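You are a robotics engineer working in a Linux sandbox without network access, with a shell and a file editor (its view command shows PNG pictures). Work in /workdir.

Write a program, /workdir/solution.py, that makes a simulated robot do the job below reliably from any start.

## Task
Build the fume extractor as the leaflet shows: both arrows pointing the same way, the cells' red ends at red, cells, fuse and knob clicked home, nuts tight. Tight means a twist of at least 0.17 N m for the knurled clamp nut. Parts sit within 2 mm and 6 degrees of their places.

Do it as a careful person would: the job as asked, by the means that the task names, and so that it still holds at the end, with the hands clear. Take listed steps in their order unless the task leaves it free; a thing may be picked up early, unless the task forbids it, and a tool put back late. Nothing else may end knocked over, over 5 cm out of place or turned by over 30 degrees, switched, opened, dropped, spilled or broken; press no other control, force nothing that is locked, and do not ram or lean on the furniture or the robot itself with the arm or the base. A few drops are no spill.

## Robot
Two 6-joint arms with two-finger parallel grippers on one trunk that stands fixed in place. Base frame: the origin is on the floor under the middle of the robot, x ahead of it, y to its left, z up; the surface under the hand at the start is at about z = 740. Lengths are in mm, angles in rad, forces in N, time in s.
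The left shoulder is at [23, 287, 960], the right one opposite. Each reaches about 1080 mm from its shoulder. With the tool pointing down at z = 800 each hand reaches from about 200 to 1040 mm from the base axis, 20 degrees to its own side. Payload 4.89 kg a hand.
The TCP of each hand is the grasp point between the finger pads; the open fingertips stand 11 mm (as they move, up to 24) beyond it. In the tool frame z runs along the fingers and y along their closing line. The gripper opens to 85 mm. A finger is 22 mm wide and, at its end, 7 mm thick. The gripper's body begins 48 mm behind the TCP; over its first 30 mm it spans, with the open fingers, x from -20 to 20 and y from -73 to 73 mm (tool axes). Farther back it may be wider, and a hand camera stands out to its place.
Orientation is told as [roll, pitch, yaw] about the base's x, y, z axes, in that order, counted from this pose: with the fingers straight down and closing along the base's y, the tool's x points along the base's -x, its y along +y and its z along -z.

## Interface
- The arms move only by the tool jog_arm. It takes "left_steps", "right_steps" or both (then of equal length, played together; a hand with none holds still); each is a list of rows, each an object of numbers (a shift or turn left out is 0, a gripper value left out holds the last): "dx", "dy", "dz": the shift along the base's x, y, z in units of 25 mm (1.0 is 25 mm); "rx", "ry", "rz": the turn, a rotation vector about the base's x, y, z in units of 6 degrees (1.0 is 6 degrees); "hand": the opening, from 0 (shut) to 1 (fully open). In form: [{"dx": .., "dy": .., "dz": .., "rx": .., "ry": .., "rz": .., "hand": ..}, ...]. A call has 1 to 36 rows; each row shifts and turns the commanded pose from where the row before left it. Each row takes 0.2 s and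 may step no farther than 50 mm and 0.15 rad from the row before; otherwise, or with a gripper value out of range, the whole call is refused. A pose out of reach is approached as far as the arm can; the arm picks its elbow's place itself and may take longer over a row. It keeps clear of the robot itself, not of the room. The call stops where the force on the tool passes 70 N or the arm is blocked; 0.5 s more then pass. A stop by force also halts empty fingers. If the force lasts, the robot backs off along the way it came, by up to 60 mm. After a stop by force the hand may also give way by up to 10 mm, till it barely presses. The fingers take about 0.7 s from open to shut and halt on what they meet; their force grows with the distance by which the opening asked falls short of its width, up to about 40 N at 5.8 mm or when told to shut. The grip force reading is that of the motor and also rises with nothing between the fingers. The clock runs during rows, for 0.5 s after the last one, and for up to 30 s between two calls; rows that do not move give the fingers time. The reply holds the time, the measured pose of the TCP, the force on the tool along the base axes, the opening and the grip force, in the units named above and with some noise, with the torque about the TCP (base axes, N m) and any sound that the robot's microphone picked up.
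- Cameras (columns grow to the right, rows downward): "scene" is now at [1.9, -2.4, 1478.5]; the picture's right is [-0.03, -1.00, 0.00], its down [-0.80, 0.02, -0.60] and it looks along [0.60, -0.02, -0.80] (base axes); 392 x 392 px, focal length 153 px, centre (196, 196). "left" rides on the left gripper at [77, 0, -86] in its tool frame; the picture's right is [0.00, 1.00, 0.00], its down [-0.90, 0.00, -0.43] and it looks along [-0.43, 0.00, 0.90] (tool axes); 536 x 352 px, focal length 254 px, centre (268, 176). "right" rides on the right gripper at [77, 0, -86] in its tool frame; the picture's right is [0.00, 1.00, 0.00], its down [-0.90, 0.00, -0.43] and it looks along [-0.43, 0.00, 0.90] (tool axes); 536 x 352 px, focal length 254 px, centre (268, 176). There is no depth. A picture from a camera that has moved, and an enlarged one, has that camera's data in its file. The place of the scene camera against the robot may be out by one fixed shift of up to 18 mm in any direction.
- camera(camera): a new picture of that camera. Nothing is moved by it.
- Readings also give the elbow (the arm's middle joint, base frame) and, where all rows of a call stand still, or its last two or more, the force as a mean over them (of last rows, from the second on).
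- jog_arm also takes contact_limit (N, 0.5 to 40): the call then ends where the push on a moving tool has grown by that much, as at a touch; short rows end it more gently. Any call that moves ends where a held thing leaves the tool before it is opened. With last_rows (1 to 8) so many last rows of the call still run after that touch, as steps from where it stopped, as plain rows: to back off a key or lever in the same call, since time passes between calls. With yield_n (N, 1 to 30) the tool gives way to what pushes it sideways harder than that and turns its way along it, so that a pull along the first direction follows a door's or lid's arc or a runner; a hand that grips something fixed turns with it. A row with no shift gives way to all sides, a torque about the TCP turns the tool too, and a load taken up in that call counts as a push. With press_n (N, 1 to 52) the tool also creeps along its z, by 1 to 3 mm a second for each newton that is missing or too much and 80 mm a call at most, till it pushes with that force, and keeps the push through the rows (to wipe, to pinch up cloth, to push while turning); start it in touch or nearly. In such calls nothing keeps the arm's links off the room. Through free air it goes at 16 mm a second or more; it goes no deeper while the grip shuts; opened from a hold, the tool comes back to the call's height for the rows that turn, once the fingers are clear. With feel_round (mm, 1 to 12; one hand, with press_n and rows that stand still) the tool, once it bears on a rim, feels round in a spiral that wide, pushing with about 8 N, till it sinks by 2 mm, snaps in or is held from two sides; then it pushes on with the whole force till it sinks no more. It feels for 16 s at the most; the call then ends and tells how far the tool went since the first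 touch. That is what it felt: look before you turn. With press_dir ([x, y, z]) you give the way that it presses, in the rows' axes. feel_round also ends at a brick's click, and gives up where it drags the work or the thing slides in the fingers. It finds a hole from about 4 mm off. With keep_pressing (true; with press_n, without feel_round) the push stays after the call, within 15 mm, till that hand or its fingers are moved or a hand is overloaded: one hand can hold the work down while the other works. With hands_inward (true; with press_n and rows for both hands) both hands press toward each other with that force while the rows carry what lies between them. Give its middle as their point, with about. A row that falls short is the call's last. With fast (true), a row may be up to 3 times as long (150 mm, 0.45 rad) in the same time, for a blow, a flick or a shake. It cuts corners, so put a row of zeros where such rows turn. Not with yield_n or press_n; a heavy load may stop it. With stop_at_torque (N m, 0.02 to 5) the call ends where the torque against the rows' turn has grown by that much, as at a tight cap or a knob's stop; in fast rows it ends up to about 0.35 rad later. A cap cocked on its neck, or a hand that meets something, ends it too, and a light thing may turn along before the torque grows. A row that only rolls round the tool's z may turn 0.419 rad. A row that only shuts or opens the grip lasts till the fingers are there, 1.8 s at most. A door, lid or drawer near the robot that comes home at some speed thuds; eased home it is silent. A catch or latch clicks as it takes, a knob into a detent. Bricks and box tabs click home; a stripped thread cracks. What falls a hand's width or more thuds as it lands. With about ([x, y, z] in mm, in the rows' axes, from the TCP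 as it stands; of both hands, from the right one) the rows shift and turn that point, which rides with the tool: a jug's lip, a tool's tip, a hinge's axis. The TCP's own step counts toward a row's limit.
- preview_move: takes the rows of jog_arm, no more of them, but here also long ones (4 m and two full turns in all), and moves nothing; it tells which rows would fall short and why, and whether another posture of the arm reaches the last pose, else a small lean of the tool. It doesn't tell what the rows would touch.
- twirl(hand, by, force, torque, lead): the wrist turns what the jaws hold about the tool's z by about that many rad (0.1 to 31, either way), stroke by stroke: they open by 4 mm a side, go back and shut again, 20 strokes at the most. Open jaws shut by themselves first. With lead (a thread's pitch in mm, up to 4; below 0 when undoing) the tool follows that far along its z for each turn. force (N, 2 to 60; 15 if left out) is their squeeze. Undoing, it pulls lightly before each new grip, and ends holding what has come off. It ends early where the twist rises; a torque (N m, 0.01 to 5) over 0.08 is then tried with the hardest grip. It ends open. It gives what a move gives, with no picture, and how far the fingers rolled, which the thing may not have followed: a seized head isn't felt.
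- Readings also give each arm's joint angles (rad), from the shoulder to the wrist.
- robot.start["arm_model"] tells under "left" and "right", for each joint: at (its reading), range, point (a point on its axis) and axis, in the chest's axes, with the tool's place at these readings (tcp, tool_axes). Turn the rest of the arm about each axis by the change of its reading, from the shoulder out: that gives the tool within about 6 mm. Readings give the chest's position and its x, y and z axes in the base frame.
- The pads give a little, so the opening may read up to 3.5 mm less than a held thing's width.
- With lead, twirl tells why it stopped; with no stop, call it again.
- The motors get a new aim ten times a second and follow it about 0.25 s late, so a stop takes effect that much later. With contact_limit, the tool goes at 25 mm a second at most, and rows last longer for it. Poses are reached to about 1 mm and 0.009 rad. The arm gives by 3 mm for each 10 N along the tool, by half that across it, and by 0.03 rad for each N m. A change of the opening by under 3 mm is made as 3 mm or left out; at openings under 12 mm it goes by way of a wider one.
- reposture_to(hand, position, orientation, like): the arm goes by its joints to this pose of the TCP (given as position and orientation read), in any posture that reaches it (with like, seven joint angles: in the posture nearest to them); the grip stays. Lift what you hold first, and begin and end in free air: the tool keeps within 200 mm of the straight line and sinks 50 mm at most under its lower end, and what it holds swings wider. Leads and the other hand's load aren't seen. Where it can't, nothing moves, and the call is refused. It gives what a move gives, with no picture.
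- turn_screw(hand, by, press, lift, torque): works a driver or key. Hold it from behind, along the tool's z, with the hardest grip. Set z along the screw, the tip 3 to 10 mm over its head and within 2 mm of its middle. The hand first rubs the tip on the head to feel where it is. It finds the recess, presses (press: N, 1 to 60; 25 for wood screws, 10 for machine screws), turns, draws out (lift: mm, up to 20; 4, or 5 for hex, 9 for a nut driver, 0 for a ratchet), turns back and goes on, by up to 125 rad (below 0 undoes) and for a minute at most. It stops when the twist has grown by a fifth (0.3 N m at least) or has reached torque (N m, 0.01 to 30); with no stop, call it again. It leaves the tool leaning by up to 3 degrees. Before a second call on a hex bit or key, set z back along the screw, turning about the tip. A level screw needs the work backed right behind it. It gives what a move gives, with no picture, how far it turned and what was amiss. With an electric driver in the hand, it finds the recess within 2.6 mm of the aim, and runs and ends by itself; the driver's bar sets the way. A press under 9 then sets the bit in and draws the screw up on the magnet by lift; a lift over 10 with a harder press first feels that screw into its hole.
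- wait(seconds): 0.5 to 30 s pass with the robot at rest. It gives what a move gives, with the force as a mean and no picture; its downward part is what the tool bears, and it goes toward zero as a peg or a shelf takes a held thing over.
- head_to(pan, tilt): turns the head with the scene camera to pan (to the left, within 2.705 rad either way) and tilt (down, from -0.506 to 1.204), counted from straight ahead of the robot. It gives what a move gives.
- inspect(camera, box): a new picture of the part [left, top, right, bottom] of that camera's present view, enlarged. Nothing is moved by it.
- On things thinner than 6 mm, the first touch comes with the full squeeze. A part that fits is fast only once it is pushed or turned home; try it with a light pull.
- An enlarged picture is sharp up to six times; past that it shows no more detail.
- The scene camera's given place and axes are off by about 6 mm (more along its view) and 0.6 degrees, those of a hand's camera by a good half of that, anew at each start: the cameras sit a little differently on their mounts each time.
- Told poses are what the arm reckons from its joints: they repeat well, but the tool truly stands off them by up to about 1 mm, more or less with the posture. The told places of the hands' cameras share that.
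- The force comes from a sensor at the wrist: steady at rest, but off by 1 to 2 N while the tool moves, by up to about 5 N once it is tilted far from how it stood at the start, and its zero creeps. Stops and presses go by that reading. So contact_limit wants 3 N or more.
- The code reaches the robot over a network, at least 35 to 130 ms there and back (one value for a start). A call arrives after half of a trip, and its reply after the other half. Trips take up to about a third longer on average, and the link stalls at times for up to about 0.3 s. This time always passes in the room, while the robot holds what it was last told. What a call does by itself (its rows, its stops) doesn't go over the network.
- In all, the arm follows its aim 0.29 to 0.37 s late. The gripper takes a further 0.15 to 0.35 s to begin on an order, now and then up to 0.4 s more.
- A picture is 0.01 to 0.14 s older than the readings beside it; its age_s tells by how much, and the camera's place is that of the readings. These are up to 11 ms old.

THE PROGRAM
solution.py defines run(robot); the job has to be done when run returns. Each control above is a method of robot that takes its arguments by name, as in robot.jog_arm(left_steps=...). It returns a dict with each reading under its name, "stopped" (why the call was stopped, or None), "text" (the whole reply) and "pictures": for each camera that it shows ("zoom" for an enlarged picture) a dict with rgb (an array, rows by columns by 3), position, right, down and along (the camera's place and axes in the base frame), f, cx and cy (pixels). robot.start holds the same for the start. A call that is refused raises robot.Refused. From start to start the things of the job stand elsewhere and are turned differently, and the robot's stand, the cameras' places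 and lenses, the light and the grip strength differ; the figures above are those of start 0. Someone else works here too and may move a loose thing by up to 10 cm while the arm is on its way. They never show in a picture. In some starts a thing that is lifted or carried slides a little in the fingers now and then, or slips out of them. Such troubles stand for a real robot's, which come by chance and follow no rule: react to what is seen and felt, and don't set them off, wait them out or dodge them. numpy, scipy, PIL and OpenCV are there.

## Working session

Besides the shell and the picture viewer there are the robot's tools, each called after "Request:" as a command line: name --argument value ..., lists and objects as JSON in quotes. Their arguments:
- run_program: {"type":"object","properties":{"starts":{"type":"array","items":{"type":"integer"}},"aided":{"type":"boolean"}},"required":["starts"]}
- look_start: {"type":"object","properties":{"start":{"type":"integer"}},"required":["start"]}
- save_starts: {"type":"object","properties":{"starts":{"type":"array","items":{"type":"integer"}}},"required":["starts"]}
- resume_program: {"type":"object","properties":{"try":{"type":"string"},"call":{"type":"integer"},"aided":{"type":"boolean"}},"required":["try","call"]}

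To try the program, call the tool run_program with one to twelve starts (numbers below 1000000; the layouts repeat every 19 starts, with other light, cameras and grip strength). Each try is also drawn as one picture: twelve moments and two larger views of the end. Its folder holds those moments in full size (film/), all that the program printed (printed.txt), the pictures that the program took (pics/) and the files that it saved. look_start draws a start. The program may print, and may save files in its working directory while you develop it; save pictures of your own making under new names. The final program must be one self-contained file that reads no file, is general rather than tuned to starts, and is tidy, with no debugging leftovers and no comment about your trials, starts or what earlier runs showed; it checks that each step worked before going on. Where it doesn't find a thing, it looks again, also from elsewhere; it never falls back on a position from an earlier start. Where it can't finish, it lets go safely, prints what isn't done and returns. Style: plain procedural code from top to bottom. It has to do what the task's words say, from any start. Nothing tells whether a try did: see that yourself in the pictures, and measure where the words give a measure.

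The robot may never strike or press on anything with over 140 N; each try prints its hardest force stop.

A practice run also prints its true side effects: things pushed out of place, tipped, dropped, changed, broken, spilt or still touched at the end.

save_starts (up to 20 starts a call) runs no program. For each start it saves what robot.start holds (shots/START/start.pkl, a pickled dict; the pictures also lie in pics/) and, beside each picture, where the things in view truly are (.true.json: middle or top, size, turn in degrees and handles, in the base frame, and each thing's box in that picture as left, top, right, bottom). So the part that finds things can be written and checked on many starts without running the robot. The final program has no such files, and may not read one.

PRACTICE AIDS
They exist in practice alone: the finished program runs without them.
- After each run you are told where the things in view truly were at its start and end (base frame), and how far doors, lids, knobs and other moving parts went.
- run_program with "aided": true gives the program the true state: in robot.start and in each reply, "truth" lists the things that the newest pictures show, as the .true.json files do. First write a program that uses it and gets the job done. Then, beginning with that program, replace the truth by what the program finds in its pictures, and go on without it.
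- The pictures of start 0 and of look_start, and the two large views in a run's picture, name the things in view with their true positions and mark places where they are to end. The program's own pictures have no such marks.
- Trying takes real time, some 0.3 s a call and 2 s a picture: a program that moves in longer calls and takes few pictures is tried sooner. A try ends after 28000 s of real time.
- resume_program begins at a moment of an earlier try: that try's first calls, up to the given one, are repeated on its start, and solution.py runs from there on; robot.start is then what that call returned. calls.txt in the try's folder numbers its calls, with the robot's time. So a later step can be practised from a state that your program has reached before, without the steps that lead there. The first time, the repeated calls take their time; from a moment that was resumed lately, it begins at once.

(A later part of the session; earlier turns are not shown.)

View /tmp/m.png

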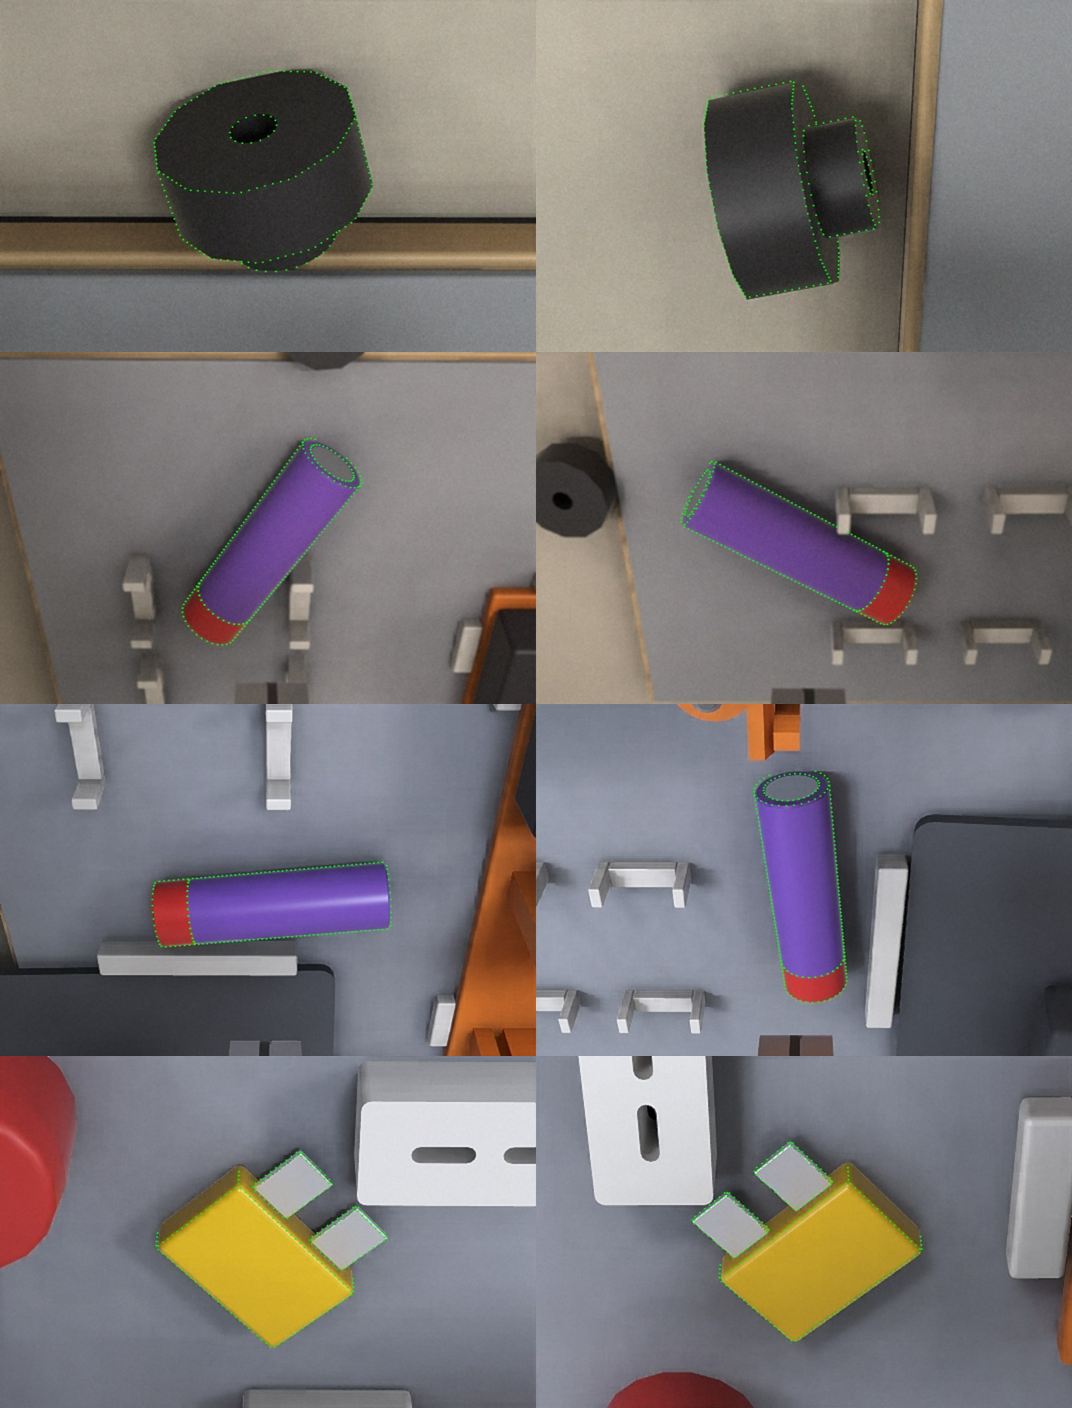

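```bash
cd /workdir; for k in 6 11 14 5; do echo == $k; awk '/= far nut/{p=1} p{print}' runs/014_start$k/log.txt | grep -E "recognise|plan nut.*cost|hold|<< (take|put_in|line|sink)|put_down nut" | awk '/recognise/{if(n++%2==0)next} {print}' | head -19 | cut -c1-150; done
```

```text
== 6
[ 638.2 c383] recognise nut 2 w 0.89 sup 0.90 col 0.99 n 318 at [-167.04 -168.88   -2.79] up [ 0. -0.  1.] 3.5s o124_r_nut.jpg
[ 638.2 c383] plan nut 0.4s cost 10.3 right hold 0 take 7.1 short 0 wide 35
[ 653.0 c390] << take True
[ 658.3 c396] hold True change in tool [ 0.06 -0.16 -0.01 -0.26 -0.73  0.11]
[ 661.9 c401] hold True change in tool [ 0.02 -0.06  0.   -0.2  -0.03  0.09]
[ 665.0 c406] hold True change in tool [-0.19  0.05 -0.18 -0.03 -0.64  0.12]
[ 668.5 c411] hold True change in tool [ 0.43 -0.    0.03 -0.01 -0.77  0.11]
[ 671.6 c416] hold True change in tool [ 0.05  0.02  0.05  0.02 -0.33  0.1 ]
[ 671.6 c416] << line_up True
[ 673.8 c417] << sink 13.631143098003818
[ 677.3 c423] hold True change in tool [-0.8   0.12  0.74  0.17  0.74  0.09]
[ 680.3 c428] hold False change in tool [0. 0. 0. 0. 0. 0.]
[ 680.3 c428] << line_up False
[ 680.3 c428] << put_in False
[ 680.3 c428] >> put_down nut
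[ 701.1 c440] recognise nut 2 w 0.88 sup 0.89 col 0.99 n 318 at [-259.85   74.37   -2.37] up [0. 0. 1.] 2.2s o142_r_nut.jpg
[ 701.1 c440] plan nut 0.2s cost 5.6 right hold 1 take 2.0 short 0 wide 35
[ 716.9 c447] << take True
[ 721.2 c452] hold True change in tool [ 0.13 -0.04  0.24 -0.04 -0.21  0.06]
== 11
[1164.2 c719] recognise nut 2 w 0.83 sup 0.83 col 1.00 n 396 at [-290.01 -151.68    0.34] up [0.99 0.13 0.  ] 1.8s o258_r_nut.jpg
[1218.4 c757] recognise nut 2 w 0.81 sup 0.82 col 0.99 n 396 at [-289.83 -151.67    0.02] up [0.99 0.12 0.  ] 1.8s o274_r_nut.jpg
[1271.6 c793] recognise nut 2 w 0.83 sup 0.83 col 1.00 n 395 at [-289.85 -151.82   -0.12] up [0.99 0.13 0.  ] 1.6s o288_r_nut.jpg
[1321.5 c827] recognise nut 2 w 0.82 sup 0.82 col 1.00 n 396 at [-289.91 -151.68   -0.05] up [0.99 0.12 0.  ] 1.5s o301_r_nut.jpg
[1375.2 c864] recognise nut 2 w 0.83 sup 0.83 col 1.00 n 394 at [-289.74 -151.53    0.14] up [0.99 0.12 0.  ] 1.6s o316_r_nut.jpg
[1427.8 c901] recognise nut 2 w 0.83 sup 0.84 col 0.99 n 395 at [-289.88 -151.82   -0.24] up [0.99 0.12 0.  ] 1.5s o330_r_nut.jpg
== 14
[1528.3 c967] recognise nut 2 w 0.81 sup 0.83 col 0.98 n 318 at [-165.   -232.91   -3.64] up [ 0.01 -0.01  1.  ] 1.5s o402_r_nut.jpg
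[1528.3 c967] plan nut 0.2s cost 6.6 right hold 0 take 2.1 short 0 wide 35
[1543.3 c974] << take True
[1549.0 c980] hold True change in tool [-0.24 -0.18  0.05 -0.25 -0.66 -0.07]
[1552.8 c985] hold True change in tool [-0.47  0.09 -0.04  0.   -0.19  0.  ]
[1556.3 c990] hold False change in tool [ 0.  0.  0. -0. -0. -0.]
[1556.3 c990] << line_up False
[1556.3 c990] << put_in False
[1556.3 c990] >> put_down nut
[1577.1 c1002] recognise nut 2 w 0.88 sup 0.88 col 1.00 n 332 at [-259.85   50.15   -3.25] up [-0. -0.  1.] 1.5s o412_r_nut.jpg
[1577.1 c1002] plan nut 0.1s cost 6.1 left hold 1 take 2.0 short 0 wide 35
[1591.0 c1006] << take False
[1597.9 c1011] recognise nut 2 w 0.91 sup 0.91 col 1.00 n 332 at [-259.95   50.52   -2.39] up [-0. -0.  1.] 1.4s o416_r_nut.jpg
[1597.9 c1011] plan nut 0.1s cost 10.1 left hold 0 take 2.0 short 0 wide 35
[1605.6 c1014] << take False
[1676.0 c1064] recognise nut 2 w 0.87 sup 0.87 col 1.00 n 332 at [-259.69   50.54   -2.54] up [ 0.   -0.01  1.  ] 1.6s o438_r_nut.jpg
[1676.0 c1064] plan nut 0.1s cost 10.1 left hold 1 take 2.0 short 0 wide 35
[1689.9 c1071] << take True
[1695.2 c1077] hold True change in tool [-0.84 -0.12  1.26 -0.01 -0.77 -0.02]
== 5
[1341.5 c835] recognise nut 2 w 0.86 sup 0.87 col 0.99 n 312 at [-161.7  -132.98   -2.1 ] up [ 0.13 -0.01  0.99] 1.6s o371_r_nut.jpg
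[1341.5 c835] plan nut 0.3s cost 17.0 right hold 0 take 14.9 short 3 wide 28
[1358.0 c842] << take True
[1363.8 c848] hold True change in tool [ 0.14 -0.01  0.1  -0.12 -0.39  0.02]
[1367.1 c853] hold True change in tool [ 0.05 -0.01 -0.08 -0.08  0.07  0.03]
[1370.4 c858] hold True change in tool [-0.49 -0.09  0.07 -0.15  1.29  0.06]
[1373.6 c863] hold True change in tool [ 0.36 -0.02  0.   -0.05 -0.8   0.09]
[1377.0 c868] hold True change in tool [ 0.74  0.03 -0.02 -0.   -1.83  0.11]
[1377.0 c868] << line_up True
[1379.1 c869] << sink 8.317481218177434
[1382.4 c875] hold True change in tool [-0.33 -0.01  1.47  0.03  0.37  0.17]
[1385.6 c880] hold True change in tool [ 3.46 -1.17 71.74 -0.03 10.66  0.01]
[1389.8 c885] hold False change in tool [ 0.  0.  0.  0. -0. -0.]
[1389.8 c885] << line_up False
[1389.8 c885] << put_in False
[1389.8 c885] >> put_down nut
[1410.9 c896] recognise nut 2 w 0.00 sup 0.04 col 0.00 n 59 at [-256.18   44.51  -10.52] up [-0.15 -0.04 -0.99] 1.0s o391_r_nut.jpg
[1473.7 c949] recognise nut 2 w 0.35 sup 0.36 col 0.97 n 194 at [-112.94  176.52   35.78] up [0.94 0.07 0.33] 1.3s o419_r_nut.jpg
[1482.3 c953] recognise nut 2 w 0.37 sup 0.37 col 1.00 n 224 at [-111.57  165.56   24.09] up [ 0.86 -0.14  0.49] 1.4s o422_r_nut.jpg
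```

```bash
cd /workdir && wc -l src/*.py && cat src/a_geom.py src/ba_parts.py src/bb_kinds.py
```

```text
  162 src/a_geom.py
   92 src/ba_parts.py
  136 src/bb_kinds.py
  112 src/ca_fit.py
  123 src/cb_find.py
  109 src/d_arm.py
  232 src/e_room.py
  258 src/f_start.py
  175 src/g_plan.py
  193 src/h_jobs.py
 1592 total
import functools
import itertools
from types import SimpleNamespace

import cv2
import numpy as np
from scipy.optimize import least_squares
from scipy.spatial import ConvexHull
from scipy.spatial.transform import Rotation

X, Y, Z = np.eye(3)
TABLE = 740.0
S = SimpleNamespace()  # the robot, its last readings, and what is known of the scene
MOUNT = {}  # for each camera, how it truly sits against its told pose


# ---------------------------------------------------------------- poses (4 x 4, mm)

def frame(p=(0, 0, 0), R=None):
    T = np.eye(4)
    T[:3, 3] = p
    if R is not None:
        T[:3, :3] = R
    return T


def turn(axis, degrees):
    """A pose that turns about an axis through the origin."""
    return frame(R=Rotation.from_rotvec(unit(axis) * np.radians(degrees)).as_matrix())


def shift(x=0.0, y=0.0, z=0.0):
    return frame((x, y, z))


def nudge(step):
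    """The pose for three shifts and a rotation vector."""
    return frame(step[:3], Rotation.from_rotvec(step[3:]).as_matrix())


def difference(T):
    """The three shifts and the rotation vector of a pose."""
    return np.r_[T[:3, 3], Rotation.from_matrix(T[:3, :3]).as_rotvec()]


def inv(T):
    return frame(-T[:3, :3].T @ T[:3, 3], T[:3, :3].T)


def carry(T, points):
    return np.asarray(points, float) @ T[:3, :3].T + T[:3, 3]


def unit(v):
    v = np.asarray(v, float)
    return v / np.maximum(np.linalg.norm(v, axis=-1, keepdims=True), 1e-9)


def angle(a, b):
    return np.degrees(np.arccos(np.clip(unit(a) @ unit(b), -1, 1)))


def axes(p, y, z):
    """The pose at p with this z axis, its y axis as near to y as can be."""
    z = unit(z)
    x = unit(np.cross(y, z))
    return frame(p, np.stack([x, np.cross(z, x), z], 1))


# ---------------------------------------------------------------- shapes

def box(x0, x1, y0, y1, z0, z1):
    return np.array(list(itertools.product((x0, x1), (y0, y1), (z0, z1))), float)


def ring(radius, z, x=0.0, y=0.0, sides=32):
    a = np.arange(sides) * 2 * np.pi / sides
    return np.stack([x + radius * np.cos(a), y + radius * np.sin(a), np.full(sides, float(z))], 1)


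def rod(radius, z0, z1, x=0.0, y=0.0, sides=32):
    return np.r_[ring(radius, z0, x, y, sides), ring(radius, z1, x, y, sides)]


def oblong(x0, x1, y0, y1, z):
    return np.array([(x0, y0, z), (x1, y0, z), (x1, y1, z), (x0, y1, z)], float)


def shape(solids, marks=(), spacing=1.5, plain=()):
    """A model from convex solids and flat marks (outline, normal), with points along its edges.
    The plain solids only hide things: their edges are not looked for."""
    edges, planes = [], []
    for count, corners in enumerate(list(solids) + list(plain)):
        hull = ConvexHull(corners)
        planes.append(np.unique(hull.equations.round(6), axis=0))
        normals = hull.equations[:, :3]
        for i, neighbours in enumerate(hull.neighbors if count < len(solids) else ()):
            for k, j in enumerate(neighbours):
                bend = normals[i] @ normals[j]
                if j > i and bend < 0.99999:
                    a, b = corners[np.delete(hull.simplices[i], k)]
                    edges.append((a, b, normals[i], normals[j], bend < 0.75))
    for outline, normal in marks:
        edges += [(a, b, normal, normal, True) for a, b in zip(outline, np.roll(outline, -1, 0))]
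    rows = []
    for a, b, n1, n2, sharp in edges:
        n = max(1, int(np.linalg.norm(b - a) / spacing))
        rows += [np.r_[a + (b - a) * (k + 0.5) / n, unit(b - a), n1, n2, sharp] for k in range(n)]
    rows = np.array(rows).reshape(-1, 13)
    corners = list(solids) + list(plain)
    middles = np.array([c.mean(0) for c in corners])
    return SimpleNamespace(corners=corners, planes=planes, middles=middles, points=rows[:, :3], along=rows[:, 3:6],
                           radii=np.array([np.linalg.norm(c - m, axis=1).max() for c, m in zip(corners, middles)]),
                           n1=rows[:, 6:9], n2=rows[:, 9:12], sharp=rows[:, 12] > 0, hull=np.vstack(corners))


def hidden(model, T, points, eye, margin=-0.15):
    """Which points the model at pose T hides from the eye."""
    local, eye = carry(inv(T), points), carry(inv(T), eye)
    out = np.zeros(len(points), bool)
    middle = local.mean(0)
    share = np.clip((model.middles - middle) @ (eye - middle) / np.sum((eye - middle) ** 2), 0, 1)
    apart = np.linalg.norm(model.middles - middle - share[:, None] * (eye - middle), axis=1) - model.radii - margin
    for k in np.flatnonzero(apart < np.linalg.norm(local - middle, axis=1).max()):
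        planes = model.planes[k]
        start = local @ planes[:, :3].T + planes[:, 3] - margin
        end = planes[:, :3] @ eye + planes[:, 3] - margin
        near = np.flatnonzero(~((start > 0) & (end > 0)).any(1) & ~out)
        start = start[near]
        cross = start / np.where(np.abs(start - end) < 1e-9, 1e-9, start - end)
        out[near] = np.where(start > 0, cross, 0).max(1) < np.where(end > 0, cross, 1).min(1)
    return out


def skin(solid, count=120):
    """Points spread over a convex solid's surface, with their normals."""
    hull = ConvexHull(solid)
    a, b, c = np.moveaxis(solid[hull.simplices], 1, 0)
    area = np.cumsum(np.linalg.norm(np.cross(b - a, c - a), axis=1))
    k = np.arange(count) + 0.5
    face = np.searchsorted(area, k / count * area[-1])
    u, v = np.sqrt(k * 0.7549 % 1)[:, None], (k * 0.5698 % 1)[:, None]
    return a[face] * (1 - u) + b[face] * u * (1 - v) + c[face] * u * v, hull.equations[face, :3]


def block(x, y, half_x, half_y, height):
    return box(x - half_x, x + half_x, y - half_y, y + half_y, 0, height)


def rounded(half_x, half_y, radius, z0, z1):
    return np.array([(sx * (half_x - radius + radius * np.cos(a)), sy * (half_y - radius + radius * np.sin(a)), z)
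                     for sx in (-1, 1) for sy in (-1, 1) for a in np.radians([0, 22.5, 45, 67.5, 90]) for z in (z0, z1)])


def along_y(points):
    """The same shape with its y and z changed over."""
    return np.asarray(points, float)[:, [0, 2, 1]]


def arrow(tail, neck, point, shaft, head, z):
    return np.array([(shaft, tail, z), (shaft, neck, z), (head, neck, z), (0, point, z),
                     (-head, neck, z), (-shaft, neck, z), (-shaft, tail, z)], float)


# ---------------------------------------------------------------- the housing and its board
# Housing axes: the origin lies on the board under its middle, x runs from the cells to the duct, the air goes to -y.

DUCT_X, DUCT_TOP, FLOOR, BOARD = 32.0, 64.75, 4.0, 10.0
SLOTS = [(-63.4, 3), (-35.6, 25), (-4.4, 10), (21.4, 14), (45.1, 6), (63.4, 3)]
STUDS = [(-7.4, -57.9), (71.4, 57.9)]
HOLDERS = [(-28.0, 36.0), (-61.0, 36.0)]
SHAFT, SOCKET = (-50.0, -58.0), (-50.0, -28.0)
RACK = [(-124, 10), (-80, 3), (-30, 25), (22, 6), (66, 3), (112, 14)]
RACK_Y = 160.0


def housing_model():
    solids = [box(-79.7, 80, -77.7, 77.7, 0, FLOOR), box(-75.5, -24.3, -75.5, -12.4, FLOOR, 23.6),
              box(-4.6, 4.6, -12, 12, 23.6, 32) + (*SOCKET, 0), np.r_[rod(3, 23.6, 34.5, *SHAFT, 16), ring(2.3, 35.3, *SHAFT, 16)]]
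    ends = [-71.25] + [y + side * (thick / 2 + 0.33) for y, thick in SLOTS for side in (-1, 1)] + [71.25]
    for side in (-1, 1):
        rib, wall, outside = DUCT_X + side * np.array([26.4, 30.4, 34.45])
        solids.append(box(wall, outside, -71.25, 71.25, FLOOR, DUCT_TOP))
        solids += [np.r_[box(rib, wall, a, b, FLOOR, 61.5), oblong(rib, wall, a + 1.6, b - 1.6, 64.55)]
                   for a, b in zip(ends[::2], ends[1::2])]
    for x, y in STUDS:
        solids += [rod(7, FLOOR, DUCT_TOP + 0.2, x, y), rod(2.45, DUCT_TOP, 72.2, x, y, 16)]
    marks = [(carry(shift(-2.45, 0, 45.3) @ turn(Y, -90), arrow(22, -4.2, -22.3, 4.2, 11.5, 0)), -X)]
    marks += [(oblong(-0.55, 0.55, y - 2.7, y + 2.7, 32) + (*SOCKET, 0), Z) for y in (-4.6, 4.6)]
    for x, y in HOLDERS:
        for side in (-1, 1):
            solids.append(box(x - 10.7, x + 10.7, y + side * 33.35, y + side * 36.85, FLOOR, 22.85))
            solids += [box(x + side * 9.8, x + side * 12.4, y + at - 2.85, y + at + 2.85, FLOOR, 17.6) for at in (-24, 24)]
        marks += [(oblong(x - 3.3, x + 3.3, 21.45, 23.15, FLOOR), Z), (oblong(x - 0.85, x + 0.85, 19, 25.6, FLOOR), Z)]
    return shape(solids, marks, spacing=2.0)


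def board_model():
    """The board with its rack, cradles, rests and stops."""
    solids = [box(-152, 148, -220, 220, -BOARD, 0), block(-124, -40, 6, 13, 8)]
    for side in (-1, 1):
        solids += [block(x + side * (thick / 2 + 2.6), RACK_Y, 1.9, 21.8, 13) for x, thick in RACK]
        solids.append(block(66 + side * 36, -160, 4, 30, 8))
        for other in (-1, 1):
            solids += [block(x + other * 11.1, -160 + side * 24, 1.45, 3, 13) for x in (-78, -38)]
            solids += [block(side * 83.6, other * 51, 3, 10, 6), block(side * 52, other * 81.5, 10, 3, 6)]
        solids += [block(x, -160 + side * 24, 9.7, 3, 3.5) for x in (-78, -38)]
    return shape([], plain=solids)


HOUSING, FIXTURES = housing_model(), board_model()
RAISED = shape([], plain=FIXTURES.corners[1:])
LEAFLET = shape([], plain=[np.r_[oblong(160, 400, -270, 270, -BOARD), oblong(340, 400, -270, 270, 270)]])


# ---------------------------------------------------------------- the gripper, in the tool's axes

FULL_OPENING, PAD_HALF = 85.0, 11.0
CAMERA = axes((76.6, 0, -86.2), (-0.9028, 0, -0.43), (-0.43, 0, 0.9028))


def fingertip(opening):
    """How far the fingertips stand beyond the TCP."""
    return np.sqrt(57.5 ** 2 - (opening / 2 - 5.7) ** 2) - 33.15


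def both_sides(solids):
    return [solid * (1, side, 1) for solid in solids for side in (-1, 1)]


def crust(solids, spacing):
    """Points all over the solids' faces and edges."""
    faces = [skin(solid, int(ConvexHull(solid).area / (1.5 * spacing) ** 2))[0] for solid in solids]
    return np.vstack([*solids, *faces, shape(solids, spacing=spacing).points])


@functools.cache
def gripper(opening):
    """The hand at an opening: its pads as a camera sees them, what of it blocks the view, and points that must stay clear."""
    y, z = opening / 2, fingertip(opening)
    outline = [(x, z - 37.3) for x in (-PAD_HALF, PAD_HALF)]
    outline += [(side * (6 + 5 * np.cos(a)), z - 5 + 5 * np.sin(a)) for side in (-1, 1) for a in np.radians([0, 30, 60, 90])]
    pads = [np.array([(u, y + depth, v) for u, v in outline for depth in layer]) for layer in ((0, 1.55), (1.55, 6.6))]
    elbow = 62 + 0.14 * opening
    fingers = [box(-PAD_HALF, PAD_HALF, y, y + 7, z - 37.5, z),
               np.r_[oblong(-7, 7, y + 6, y + 13, z - 6.5), box(-8, 8, y + 3, y + 32, z - 56, z - 44)]]
    links = [np.r_[box(-15, 15, y + 1, y + 14, z - 50, z - 37), box(-20, 20, 8, 21, -82, -66)],
             np.r_[box(-13, 13, y + 20, y + 33, z - 56, z - 44), box(-17, 17, 40, elbow, -86, -60)]]
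    body = [np.r_[oblong(-20, 20, -22, 22, -48), box(-20, 20, -42, 42, -101, -76)], rod(39, -165, -101, sides=16),
            box(-58, -32, -18, 18, -120, -82), box(36, 70, -8, 8, -126, -100),
            np.array([(u, side * 15, v) for u, v in ((63, -94), (87, -82), (99, -105), (77, -115)) for side in (-1, 1)], float)]
    return SimpleNamespace(pads=shape(both_sides(pads), spacing=1.0), blind=shape([], plain=both_sides(fingers + links) + body[:1]),
                           fingers=crust(both_sides(fingers), 2.0), body=crust(both_sides(links) + body, 6.0),
                           whole=shape([], plain=both_sides(fingers + links) + body))


# ---------------------------------------------------------------- the loose parts, each in the axes it has when built in

def spins(axis, count):
    return [turn(axis, 360 * k / count) for k in range(count)]


def upright(up):
    """The turn that brings this axis of a part to the top."""
    return inv(axes((0, 0, 0), X if abs(up[1]) > 0.9 else Y, up))


def patch(points, normal):
    return np.asarray(points, float), np.tile(normal, (len(points), 1))


def hold(tip, closing, approach, width, cost=0.0, give=2):
    """A way to hold a part, with either finger on either side. G is the tool's pose in the part's axes.
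    tip: where the middle of the fingers' ends comes. give: how much higher they may take it."""
    return [SimpleNamespace(G=axes(tip, side * closing, approach) @ shift(z=-fingertip(width)), width=width, cost=cost,
                            give=give, low=False) for side in (1, -1)]


def leaning(corner, closing, up, toward, degrees, width, cost, low=False):
    """A hold for turning a part over: the hand leans from up toward another axis, its pads' lowest corner at corner.
    low: the corner must come as near to the ground as it can."""
    s, c = np.sin(np.radians(degrees)), np.cos(np.radians(degrees))
    holds = hold(corner + PAD_HALF * (s * up - c * toward), closing, -c * up - s * toward, width, cost)
    for way in holds:
        way.low = low
    return holds


def rolling(ground, up, radius, degrees, cost):
    """A leaning hold that stays clear of the ground both while a round part stands on this end and while it lies."""
    corner = (ground + 1.3 * up) * Z + (2 * PAD_HALF * np.cos(np.radians(degrees)) - radius + 1.3) * Y
    return leaning(corner, X, up * Z, Y, degrees, 2 * radius, cost)


def kind(name, model, paint, alike, ups, holds, round_about=None, thick=None, berths=(), shows=1.0):
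    """paint: colours with the spots that show them. alike: the turns that leave the part as it was.
    ups: the axes that may point up while it lies. round_about: the axis of a round part. thick: that of a plate.
    berths: its poses in the places that the board has for it. shows: the share of its edges that stand out."""
    middle = (model.hull.min(0) + model.hull.max(0)) / 2
    size = np.ptp(model.hull, axis=0).max()
    rests, turns = [], np.array(alike)[:, :3, :3]
    for up, yaw in itertools.product(ups, range(0, 360, 10 if size > 50 else 15)):
        rest = turn(Z, yaw) @ upright(up)
        if all(np.einsum("ij,kij->k", other[:3, :3].T @ rest[:3, :3], turns).max() < 2.99 for other in rests):
            rests.append(rest)
    return SimpleNamespace(name=name, model=model, paint=paint, alike=alike, ups=ups, rests=rests, holds=holds,
                           round_about=round_about, thick=thick, berths=berths, shows=shows, middle=middle, size=size,
                           crust=crust(model.corners, 4.0))


def in_rack(thick):
    return [shift(x, RACK_Y, 30) @ turn(Z, 90) for x, gap in RACK if gap == thick]


def plate_kind(name, thick, colour, inner):
    body = box(-30, 30, -thick / 2, thick / 2, -30, 30)
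    marks = [(along_y(outline) + side * thick / 2 * Y, side * Y) for outline in inner for side in (-1, 1)]
    points, normals = skin(body, 500)
    rim = np.abs(points[:, [0, 2]]).max(1) > 26.5
    holds = hold(15 * Z, Y, -Z, thick, give=10)
    for degrees in (40, 50):
        holds += leaning(25 * Z + (1 - thick / 2) * Y, X, Y, Z, degrees, 60, 40, low=thick < 8)
    return kind(name, shape([body], marks), [(colour, points[rim], normals[rim])],
                [a @ b for a in spins(Y, 4) for b in spins(Z, 2)], [Z, Y], holds, thick=thick, berths=in_rack(thick))


def fan_kind():
    body = along_y(rounded(30, 30, 2.3, -12.5, 12.5))
    marks = [(carry(side, arrow(10.6, -1.95, -10.8, 1.8, 5.55, 30)), side[:3, 2]) for side in spins(Y, 4)]
    marks += [(along_y(ring(radius, side * 12.5)), side * Y) for radius, side in ((27.85, 1), (27.85, -1), (11, -1))]
    paint = [("black", *skin(body)), ("white", *patch(along_y(ring(6, -12.5, sides=8)), -Y)),
             ("black", *patch(along_y(ring(6, 12.5, sides=8)), Y))]
    for side in spins(Y, 4):
        head = np.array([(-3, -3.6, 30), (3, -3.6, 30), (0, -6, 30)])
        paint += [("white", *patch(carry(side, head), side[:3, 2])),
                  ("black", *patch(carry(side, head[:2] * (1.3, -1, 1)), side[:3, 2]))]
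    holds = hold(17 * Z, Y, -Z, 25, give=4)
    for side, degrees in itertools.product((-1, 1), (35, 45, 55)):
        holds += leaning(14 * Z - side * 7 * Y, X, side * Y, Z, degrees, 60, 10)
    return kind("fan", shape([body], marks), paint, spins(Y, 4), [Z, Y, -Y], holds, berths=in_rack(25))


def cell_kind():
    red, purple = along_y(rod(9.25, -31.85, -22.3)), along_y(rod(9.25, -22.3, 31.85))
    model = shape([red, purple], [(along_y(ring(6.85, 31.85)), Y)], 1.2, plain=[along_y(rod(3.9, -33.2, -31.85, sides=8))])
    holds = [way for along in (0, -5, 5) for way in hold(along * Y - 4.5 * Z, X, -Z, 18.5, abs(along), give=1)]
    return kind("cell", model, [("purple", *skin(purple)), ("red", *skin(red))], spins(Y, 72), [Z], holds, Y)


def fuse_kind():
    body = box(-2.3, 2.3, -9.4, 9.4, 6.5, 18.5)
    blades = [box(-0.33, 0.33, y - 2.6, y + 2.6, 0, 6.5) for y in (-4.6, 4.6)]
    holds = hold(9 * Z, X, -Z, 5) + hold((-1.3, 0, 12.5), Y, -X, 19, 30)
    for degrees in (30, 38, 45):
        holds += leaning(np.array([-1.3, 0, 16.5]), Y, X, Z, degrees, 19, degrees / 3, low=True)
    return kind("fuse", shape([body] + blades, spacing=0.7), [("yellow", *skin(body))], spins(Z, 2), [X, Z], holds)


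def knob_kind():
    body = np.r_[rod(9.8, 0, 15.3), ring(9.3, 15.8)]
    paint = [("red", *skin(body)), ("red", *patch(ring(1.5, 15.8, sides=6), Z)), ("hole", *patch(ring(1.5, 0, sides=6), -Z))]
    holds = hold(4 * Z, X, -Z, 20, give=4)
    for ground, up, degrees in ((0, 1, 60), (0, 1, 45), (15.8, -1, 60), (15.8, -1, 45)):
        holds += rolling(ground, up, 10, degrees, 10)
    return kind("knob", shape([body], [(ring(3.15, 0, sides=16), -Z)], 0.8), paint, spins(Z, 24), [Z, X, -Z], holds, Z)


def nut_kind():
    body, hub = carry(turn(Z, 15), rod(12, 6, 16, sides=12)), rod(6.5, 0, 6)
    marks = [(ring(2.8, 0, sides=16), -Z), (ring(2.8, 16, sides=16), Z)]
    holds = hold(6 * Z, X, -Z, 23.2, give=3) + rolling(0, 1, 11.6, 45, 10) + rolling(0, 1, 11.6, 55, 10)
    holds += rolling(16, -1, 11.6, 60, 10) + rolling(16, -1, 11.6, 54, 16)
    return kind("nut", shape([body, hub], marks, 0.8), [("dark", *skin(body)), ("dark", *skin(hub))],
                spins(Z, 12), [Z, X, -Z], holds, Z)


def cover_kind():
    plate, handle = rounded(47.45, 71.45, 5, 0, 4), box(-6, 6, -19.8, 19.8, 4, 25.6)
    marks = [(ring(2.9, 4, side * 39.45, side * 57.9, 16), Z) for side in (-1, 1)]
    return kind("cover", shape([plate, handle], marks, 2.0), [("grey", *skin(plate))], spins(Z, 2), [Z],
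                hold(8 * Z, X, -Z, 12, give=4) + hold(8 * Z, Y, -Z, 40, 5, give=4),
                berths=[shift(66, -160, 8) @ turn(Z, 90)], shows=0.82)


FRAME = [oblong(-26, 26, -26, 26, 0)]
FAN, CELL, FUSE, KNOB, NUT, COVER = fan_kind(), cell_kind(), fuse_kind(), knob_kind(), nut_kind(), cover_kind()
DUST = plate_kind("dust filter", 6, "blue", FRAME)
PLEATED = plate_kind("pleated filter", 14, "pale", FRAME)
CARBON = plate_kind("carbon filter", 10, "green", FRAME)
GUARD = plate_kind("wire guard", 3, "plain", [ring(radius, 0) for radius in (27, 20.7, 14.1)])
```

```bash
cd /workdir && cat src/ca_fit.py src/cb_find.py
```

```text
# ---------------------------------------------------------------- fitting models to pictures

def eye_of(view):
    """The true pose of the camera that took the view."""
    return view.told @ MOUNT[view.camera]


def project(view, points):
    local = carry(inv(eye_of(view)), points)
    return local[..., :2] / np.maximum(local[..., 2:], 1.0) * view.f + view.middle


def sight(view, pixel):
    """The camera's place and the direction of the ray through a pixel."""
    eye = eye_of(view)
    flat = (np.asarray(pixel, float) - view.middle) / view.f
    return eye[:3, 3], unit(np.concatenate([flat, np.ones_like(flat[..., :1])], -1) @ eye[:3, :3].T)


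def on_level(view, pixel, height):
    origin, ray = sight(view, pixel)
    return origin + ray * ((height - origin[2]) / np.minimum(ray[..., 2:], -1e-3))


def inside(view, pixels, border=3):
    return ((pixels > border) & (pixels < np.array(view.rgb.shape[1::-1]) - border)).all(-1)


def sample(image, pixels):
    where = (pixels - 0.5).astype(np.float32)
    return cv2.remap(image, where[..., 0], where[..., 1], cv2.INTER_LINEAR, borderMode=cv2.BORDER_REPLICATE)


def unhidden(view, points, index, others):
    """Those of the indices whose points the view shows."""
    index = index[inside(view, project(view, points[index]))]
    for model, pose, margin in [(model, pose, -0.15) for model, pose in others] + view.blinds:
        if len(index):
            index = index[~hidden(model, pose, points[index], eye_of(view)[:3, 3], margin)]
    return index


def edges_in_view(model, T, view, others=(), most=10 ** 6):
    """The indices of the model's edge points that the view should show."""
    to_eye = unit(carry(inv(T), eye_of(view)[:3, 3]) - model.points)
    a, b = (model.n1 * to_eye).sum(1), (model.n2 * to_eye).sum(1)
    shown = (a * b < 0) | (model.sharp & (np.minimum(a, b) > 0))
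    index = np.flatnonzero(shown & (np.abs((model.along * to_eye).sum(1)) < 0.96))
    return unhidden(view, carry(T, model.points), index[::1 + len(index) // most], [(model, T), *others])


def find_edges(model, T, view, index, reach):
    """Looks across each edge, up to reach mm, for a step in colour.
    Gives the picture's normals, the pixels found and how clear each step is."""
    points = carry(T, model.points[index])
    pixels = project(view, points)
    along = unit(project(view, points + 0.1 * model.along[index] @ T[:3, :3].T) - pixels)
    across = along[:, ::-1] * (-1, 1)
    per_mm = view.f / np.linalg.norm(T[:3, 3] - view.told[:3, 3])
    span = max(2.0, reach * per_mm)
    step = max(0.5, span / 14)
    offsets = np.arange(-np.ceil(span / step) - 3, np.ceil(span / step) + 3.5) * step
    line = pixels[:, None] + offsets[None, :, None] * across[:, None]
    side = max(1.0, 0.45 * per_mm)
    profile = sum(sample(view.smooth, line + k * side * along[:, None]) for k in (-1, -0.5, 0, 0.5, 1)) / 5
    slope = np.linalg.norm(profile[:, 4:] + profile[:, 3:-1] - profile[:, 1:-3] - profile[:, :-4], axis=2) / 2
    offsets = offsets[3:-3]
    before, here, after = slope[:, :-2], slope[:, 1:-1], slope[:, 2:]
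    worth = np.where((here >= before) & (here > after), np.sqrt(here), 0) * np.exp(-(offsets / span) ** 2)
    best = worth.argmax(1)
    before, here, after = (s[np.arange(len(best)), best] for s in (before, here, after))
    found = offsets[best] + step * np.clip(0.5 * (before - after) / np.minimum(before + after - 2 * here, -1e-6), -0.5, 0.5)
    clear = np.where(worth.max(1) > 0, np.clip(here / view.grain - 1, 0, 2) / 2, 0)
    return across, pixels + found[:, None] * across, clear


def edge_errors(view, points, across, found):
    """Each edge's error in mm, and the direction in which its point must move to change it."""
    eye = eye_of(view)
    local = carry(inv(eye), points)
    normal = np.c_[across, -(across * (found - view.middle)).sum(1) / view.f]
    normal = unit(normal)
    return (local * normal).sum(1), normal @ eye[:3, :3].T


def fit(model, T, views, slack, reaches=(4, 2, 1, 0.6), others=(), pivot=np.eye(4)):
    """Moves the pose T till the model's edges lie on those in the views.
    slack: how far (mm, degrees) it may be expected to move, in the axes that the pivot has in the model."""
    start = T @ pivot
    stiff = 1 / np.r_[slack[:3], np.radians(slack[3:])] ** 2
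    support = 0.0
    for reach in reaches:
        shown = [(view, edges_in_view(model, T, view, others)) for view in views]
        shown = [(view, index) for view, index in shown if len(index)]
        if not shown:
            break
        points = carry(inv(pivot), np.vstack([model.points[index] for _, index in shown]))
        for _ in range(2):
            found = [find_edges(model, T, view, index, reach) for view, index in shown]
            clear = np.concatenate([f[2] for f in found])
            for width in (1.0, 0.7, 0.5):
                parts = [edge_errors(view, carry(T, model.points[index]), f[0], f[1])
                         for (view, index), f in zip(shown, found)]
                error = np.concatenate([p[0] for p in parts])
                normal = np.vstack([p[1] for p in parts]) @ (T @ pivot)[:3, :3]
                J = np.c_[normal, np.cross(points, normal)]
                weight = clear / (1 + (error / (0.6 * width * reach)) ** 2) ** 2 / (0.6 * max(reach, 0.8)) ** 2
                pull = J.T @ (weight * error) + stiff * difference(inv(start) @ T @ pivot)
                T = T @ pivot @ nudge(-np.linalg.solve((J.T * weight) @ J + np.diag(stiff), pull)) @ inv(pivot)
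        support = float(np.mean(clear * np.exp(-(error / 0.45) ** 2)))
    return SimpleNamespace(T=T, support=support, count=sum(len(index) for _, index in shown))


# ---------------------------------------------------------------- recognising a part

COLOURS = {  # hue (degrees) with its tolerance, saturation from and to, brightness from and to (the table's is about 1)
    "red": (0, 13, 0.42, 1, 0.2, 9), "orange": (24, 10, 0.5, 1, 0.3, 9), "yellow": (50, 12, 0.45, 1, 0.35, 9),
    "green": (130, 30, 0.28, 1, 0.2, 9), "blue": (219, 14, 0.45, 1, 0.25, 9), "purple": (257, 18, 0.36, 1, 0.2, 9),
    "black": (0, 180, 0, 0.45, 0, 0.47), "dark": (0, 180, 0, 0.45, 0, 0.58), "grey": (0, 180, 0, 0.35, 0.28, 0.64),
    "white": (0, 180, 0, 0.22, 0.55, 9),
    "pale": (0, 180, 0, 0.13, 0.62, 9), "plain": (0, 180, 0, 0.3, 0.4, 9), "hole": (0, 180, 0, 1, 0, 0.48),
    "cloth": (0, 180, 0.35, 1, 0.1, 9)}


def tint(view, colour):
    """Where the view shows the colour."""
    if colour not in view.maps:
        hue, within, least, most, dark, bright = COLOURS[colour]
        h, s, v = cv2.split(cv2.cvtColor(view.smooth / 190, cv2.COLOR_RGB2HSV))
        v /= np.clip(np.percentile(v[::4, ::4], 85), 0.95, 1.4)
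        found = (np.abs((h - hue + 180) % 360 - 180) <= within) & (s >= least) & (s <= most) & (v >= dark) & (v <= bright)
        view.maps[colour] = found.astype(np.float32)
    return view.maps[colour]


def edge_maps(view, width):
    """For eight directions, where an edge that faces that way lies within about width pixels."""
    width = int(np.clip(round(width), 1, 12))
    if width not in view.maps:
        image = cv2.GaussianBlur(view.smooth, (0, 0), 0.3 + 0.15 * width)
        dx, dy = (cv2.Sobel(image, cv2.CV_32F, *order) / 8 for order in ((1, 0), (0, 1)))
        xx, yy, xy = (dx * dx).sum(2), (dy * dy).sum(2), (dx * dy).sum(2)
        strength = np.sqrt(xx + yy) * (1.5 + 0.15 * width) / view.grain
        strength = np.clip(strength - 1, 0, None) / (strength + 2)
        facing = np.arctan2(2 * xy, xx - yy)
        disc = cv2.getStructuringElement(cv2.MORPH_ELLIPSE, (width // 2 * 2 + 1,) * 2)
        maps = np.array([cv2.GaussianBlur(cv2.dilate(strength * np.clip(np.cos(facing - k * np.pi / 4), 0, 1) ** 2, disc),
                                          (0, 0), 0.5 * width) for k in range(8)], np.float32)
        view.maps[width] = maps - 0.6 * maps.mean(0)
    return view.maps[width]


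def cells_of(view, points, shifts):
    """The picture's cell for each point under each shift, as a flat index."""
    eye, (rows, columns) = eye_of(view), view.rgb.shape[:2]
    local = carry(inv(eye), points).astype(np.float32).T[:, None] + (shifts @ eye[:3, :3]).astype(np.float32).T[:, :, None]
    u, v = local[:2] * (view.f / np.maximum(local[2], 1)) + view.middle[:, None, None].astype(np.float32)
    return np.clip(v, 0, rows - 1).astype(int) * columns + np.clip(u, 0, columns - 1).astype(int)


def colour_match(paint, model, T, views, shifts, others):
    """For each shift, how well the views show the model's colours where they should."""
    total, weights = np.zeros(len(shifts)), 1e-6
    if not paint:
        return total
    points, normals = (np.vstack([p[k] for p in paint]) for k in (1, 2))
    group = np.concatenate([[k] * len(p[1]) for k, p in enumerate(paint)])
    points, normals = carry(T, points), normals @ T[:3, :3].T
    for view in views:
        facing = (unit(view.told[:3, 3] - points) * normals).sum(1)
        index = unhidden(view, points, np.flatnonzero(facing > 0.15), [(model, T), *others])
        for k in np.unique(group[index]):
            spots = index[group[index] == k][:40]
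            weight = (2.0 if k == 0 else 1.0) * facing[spots].mean() * min(1.0, len(spots) / min(8, len(paint[k][1])))
            total += weight * tint(view, paint[k][0]).ravel()[cells_of(view, points[spots], shifts)].mean(1)
            weights += weight
    return total / weights


def match(model, paint, T, views, step, counts, others=(), along=np.eye(3)):
    """Tries the pose under a grid of shifts along three axes. Gives the best score with its pose."""
    shifts = step * np.stack(np.meshgrid(*[np.arange(-n, n + 1) for n in counts]), -1).reshape(-1, 3) @ along.T
    total, seen = np.zeros(len(shifts)), 10
    for view in views:
        index = edges_in_view(model, T, view, others, most=240)
        if len(index):
            points = carry(T, model.points[index])
            run = project(view, points + 0.1 * model.along[index] @ T[:3, :3].T) - project(view, points)
            facing = np.round(np.arctan2(run[:, 0], -run[:, 1]) / (np.pi / 8)).astype(int) % 8
            maps = edge_maps(view, step * view.f / np.linalg.norm(T[:3, 3] - view.told[:3, 3]))
            total += maps.ravel()[cells_of(view, points, shifts) + facing * maps[0].size].sum(1)
            seen += len(index)
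    score = total / seen
    best = np.argsort(-score)[:150]
    score = score[best] + 0.4 * colour_match(paint, model, T, views, shifts[best], others)
    return score.max(), frame(shifts[best[score.argmax()]]) @ T


def about(point, change, T):
    """The pose T turned about a point."""
    return frame(point) @ change @ frame(-np.asarray(point)) @ T


def settle(kind, T, views, others, slack=(3, 3, 3, 8, 8, 8), reaches=(2.5, 1.5, 1, 0.6), pivot=None):
    """Fits a part from near its pose, and rates the result by edges and colours."""
    found = fit(kind.model, T, views, slack, reaches, others, frame(kind.middle) if pivot is None else pivot)
    found.colour = colour_match(kind.paint, kind.model, found.T, views, np.zeros((1, 3)), others)[0]
    found.worth = found.support / kind.shows * min(1.0, found.count / 60) * found.colour
    return found


def recognise(kind, poses, views, others, spread=5):
    """The best poses of the part that can be reached from these rough ones."""
    step = 1.5 + kind.size / 45
    rough = [match(kind.model, kind.paint, T, views, step, (spread, spread, 3), others) for T in poses]
    fits = []
    for score, T in sorted(rough, key=lambda r: -r[0])[:4]:
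        for degrees in (9, 9, 4):
            middle = carry(T, kind.middle)
            near = [T] + [about(middle, turn(axis, side * degrees), T) for axis in (X, Y, Z) for side in (-1, 1)]
            score, T = max((match(kind.model, kind.paint, N, views, step * 0.6, (2, 2, 2), others) for N in near),
                           key=lambda r: r[0])
        fits.append(settle(kind, T, views, others))
    return fits


def best_of(finds):
    return max(finds, key=lambda found: found.worth)


def lying_at(kind, place):
    """The poses in which the part might lie with its middle over a place on a surface."""
    poses = [rest @ frame(-kind.middle) for rest in kind.rests]
    return [frame(place - Z * carry(T, kind.model.hull)[:, 2].min()) @ T for T in poses]
```

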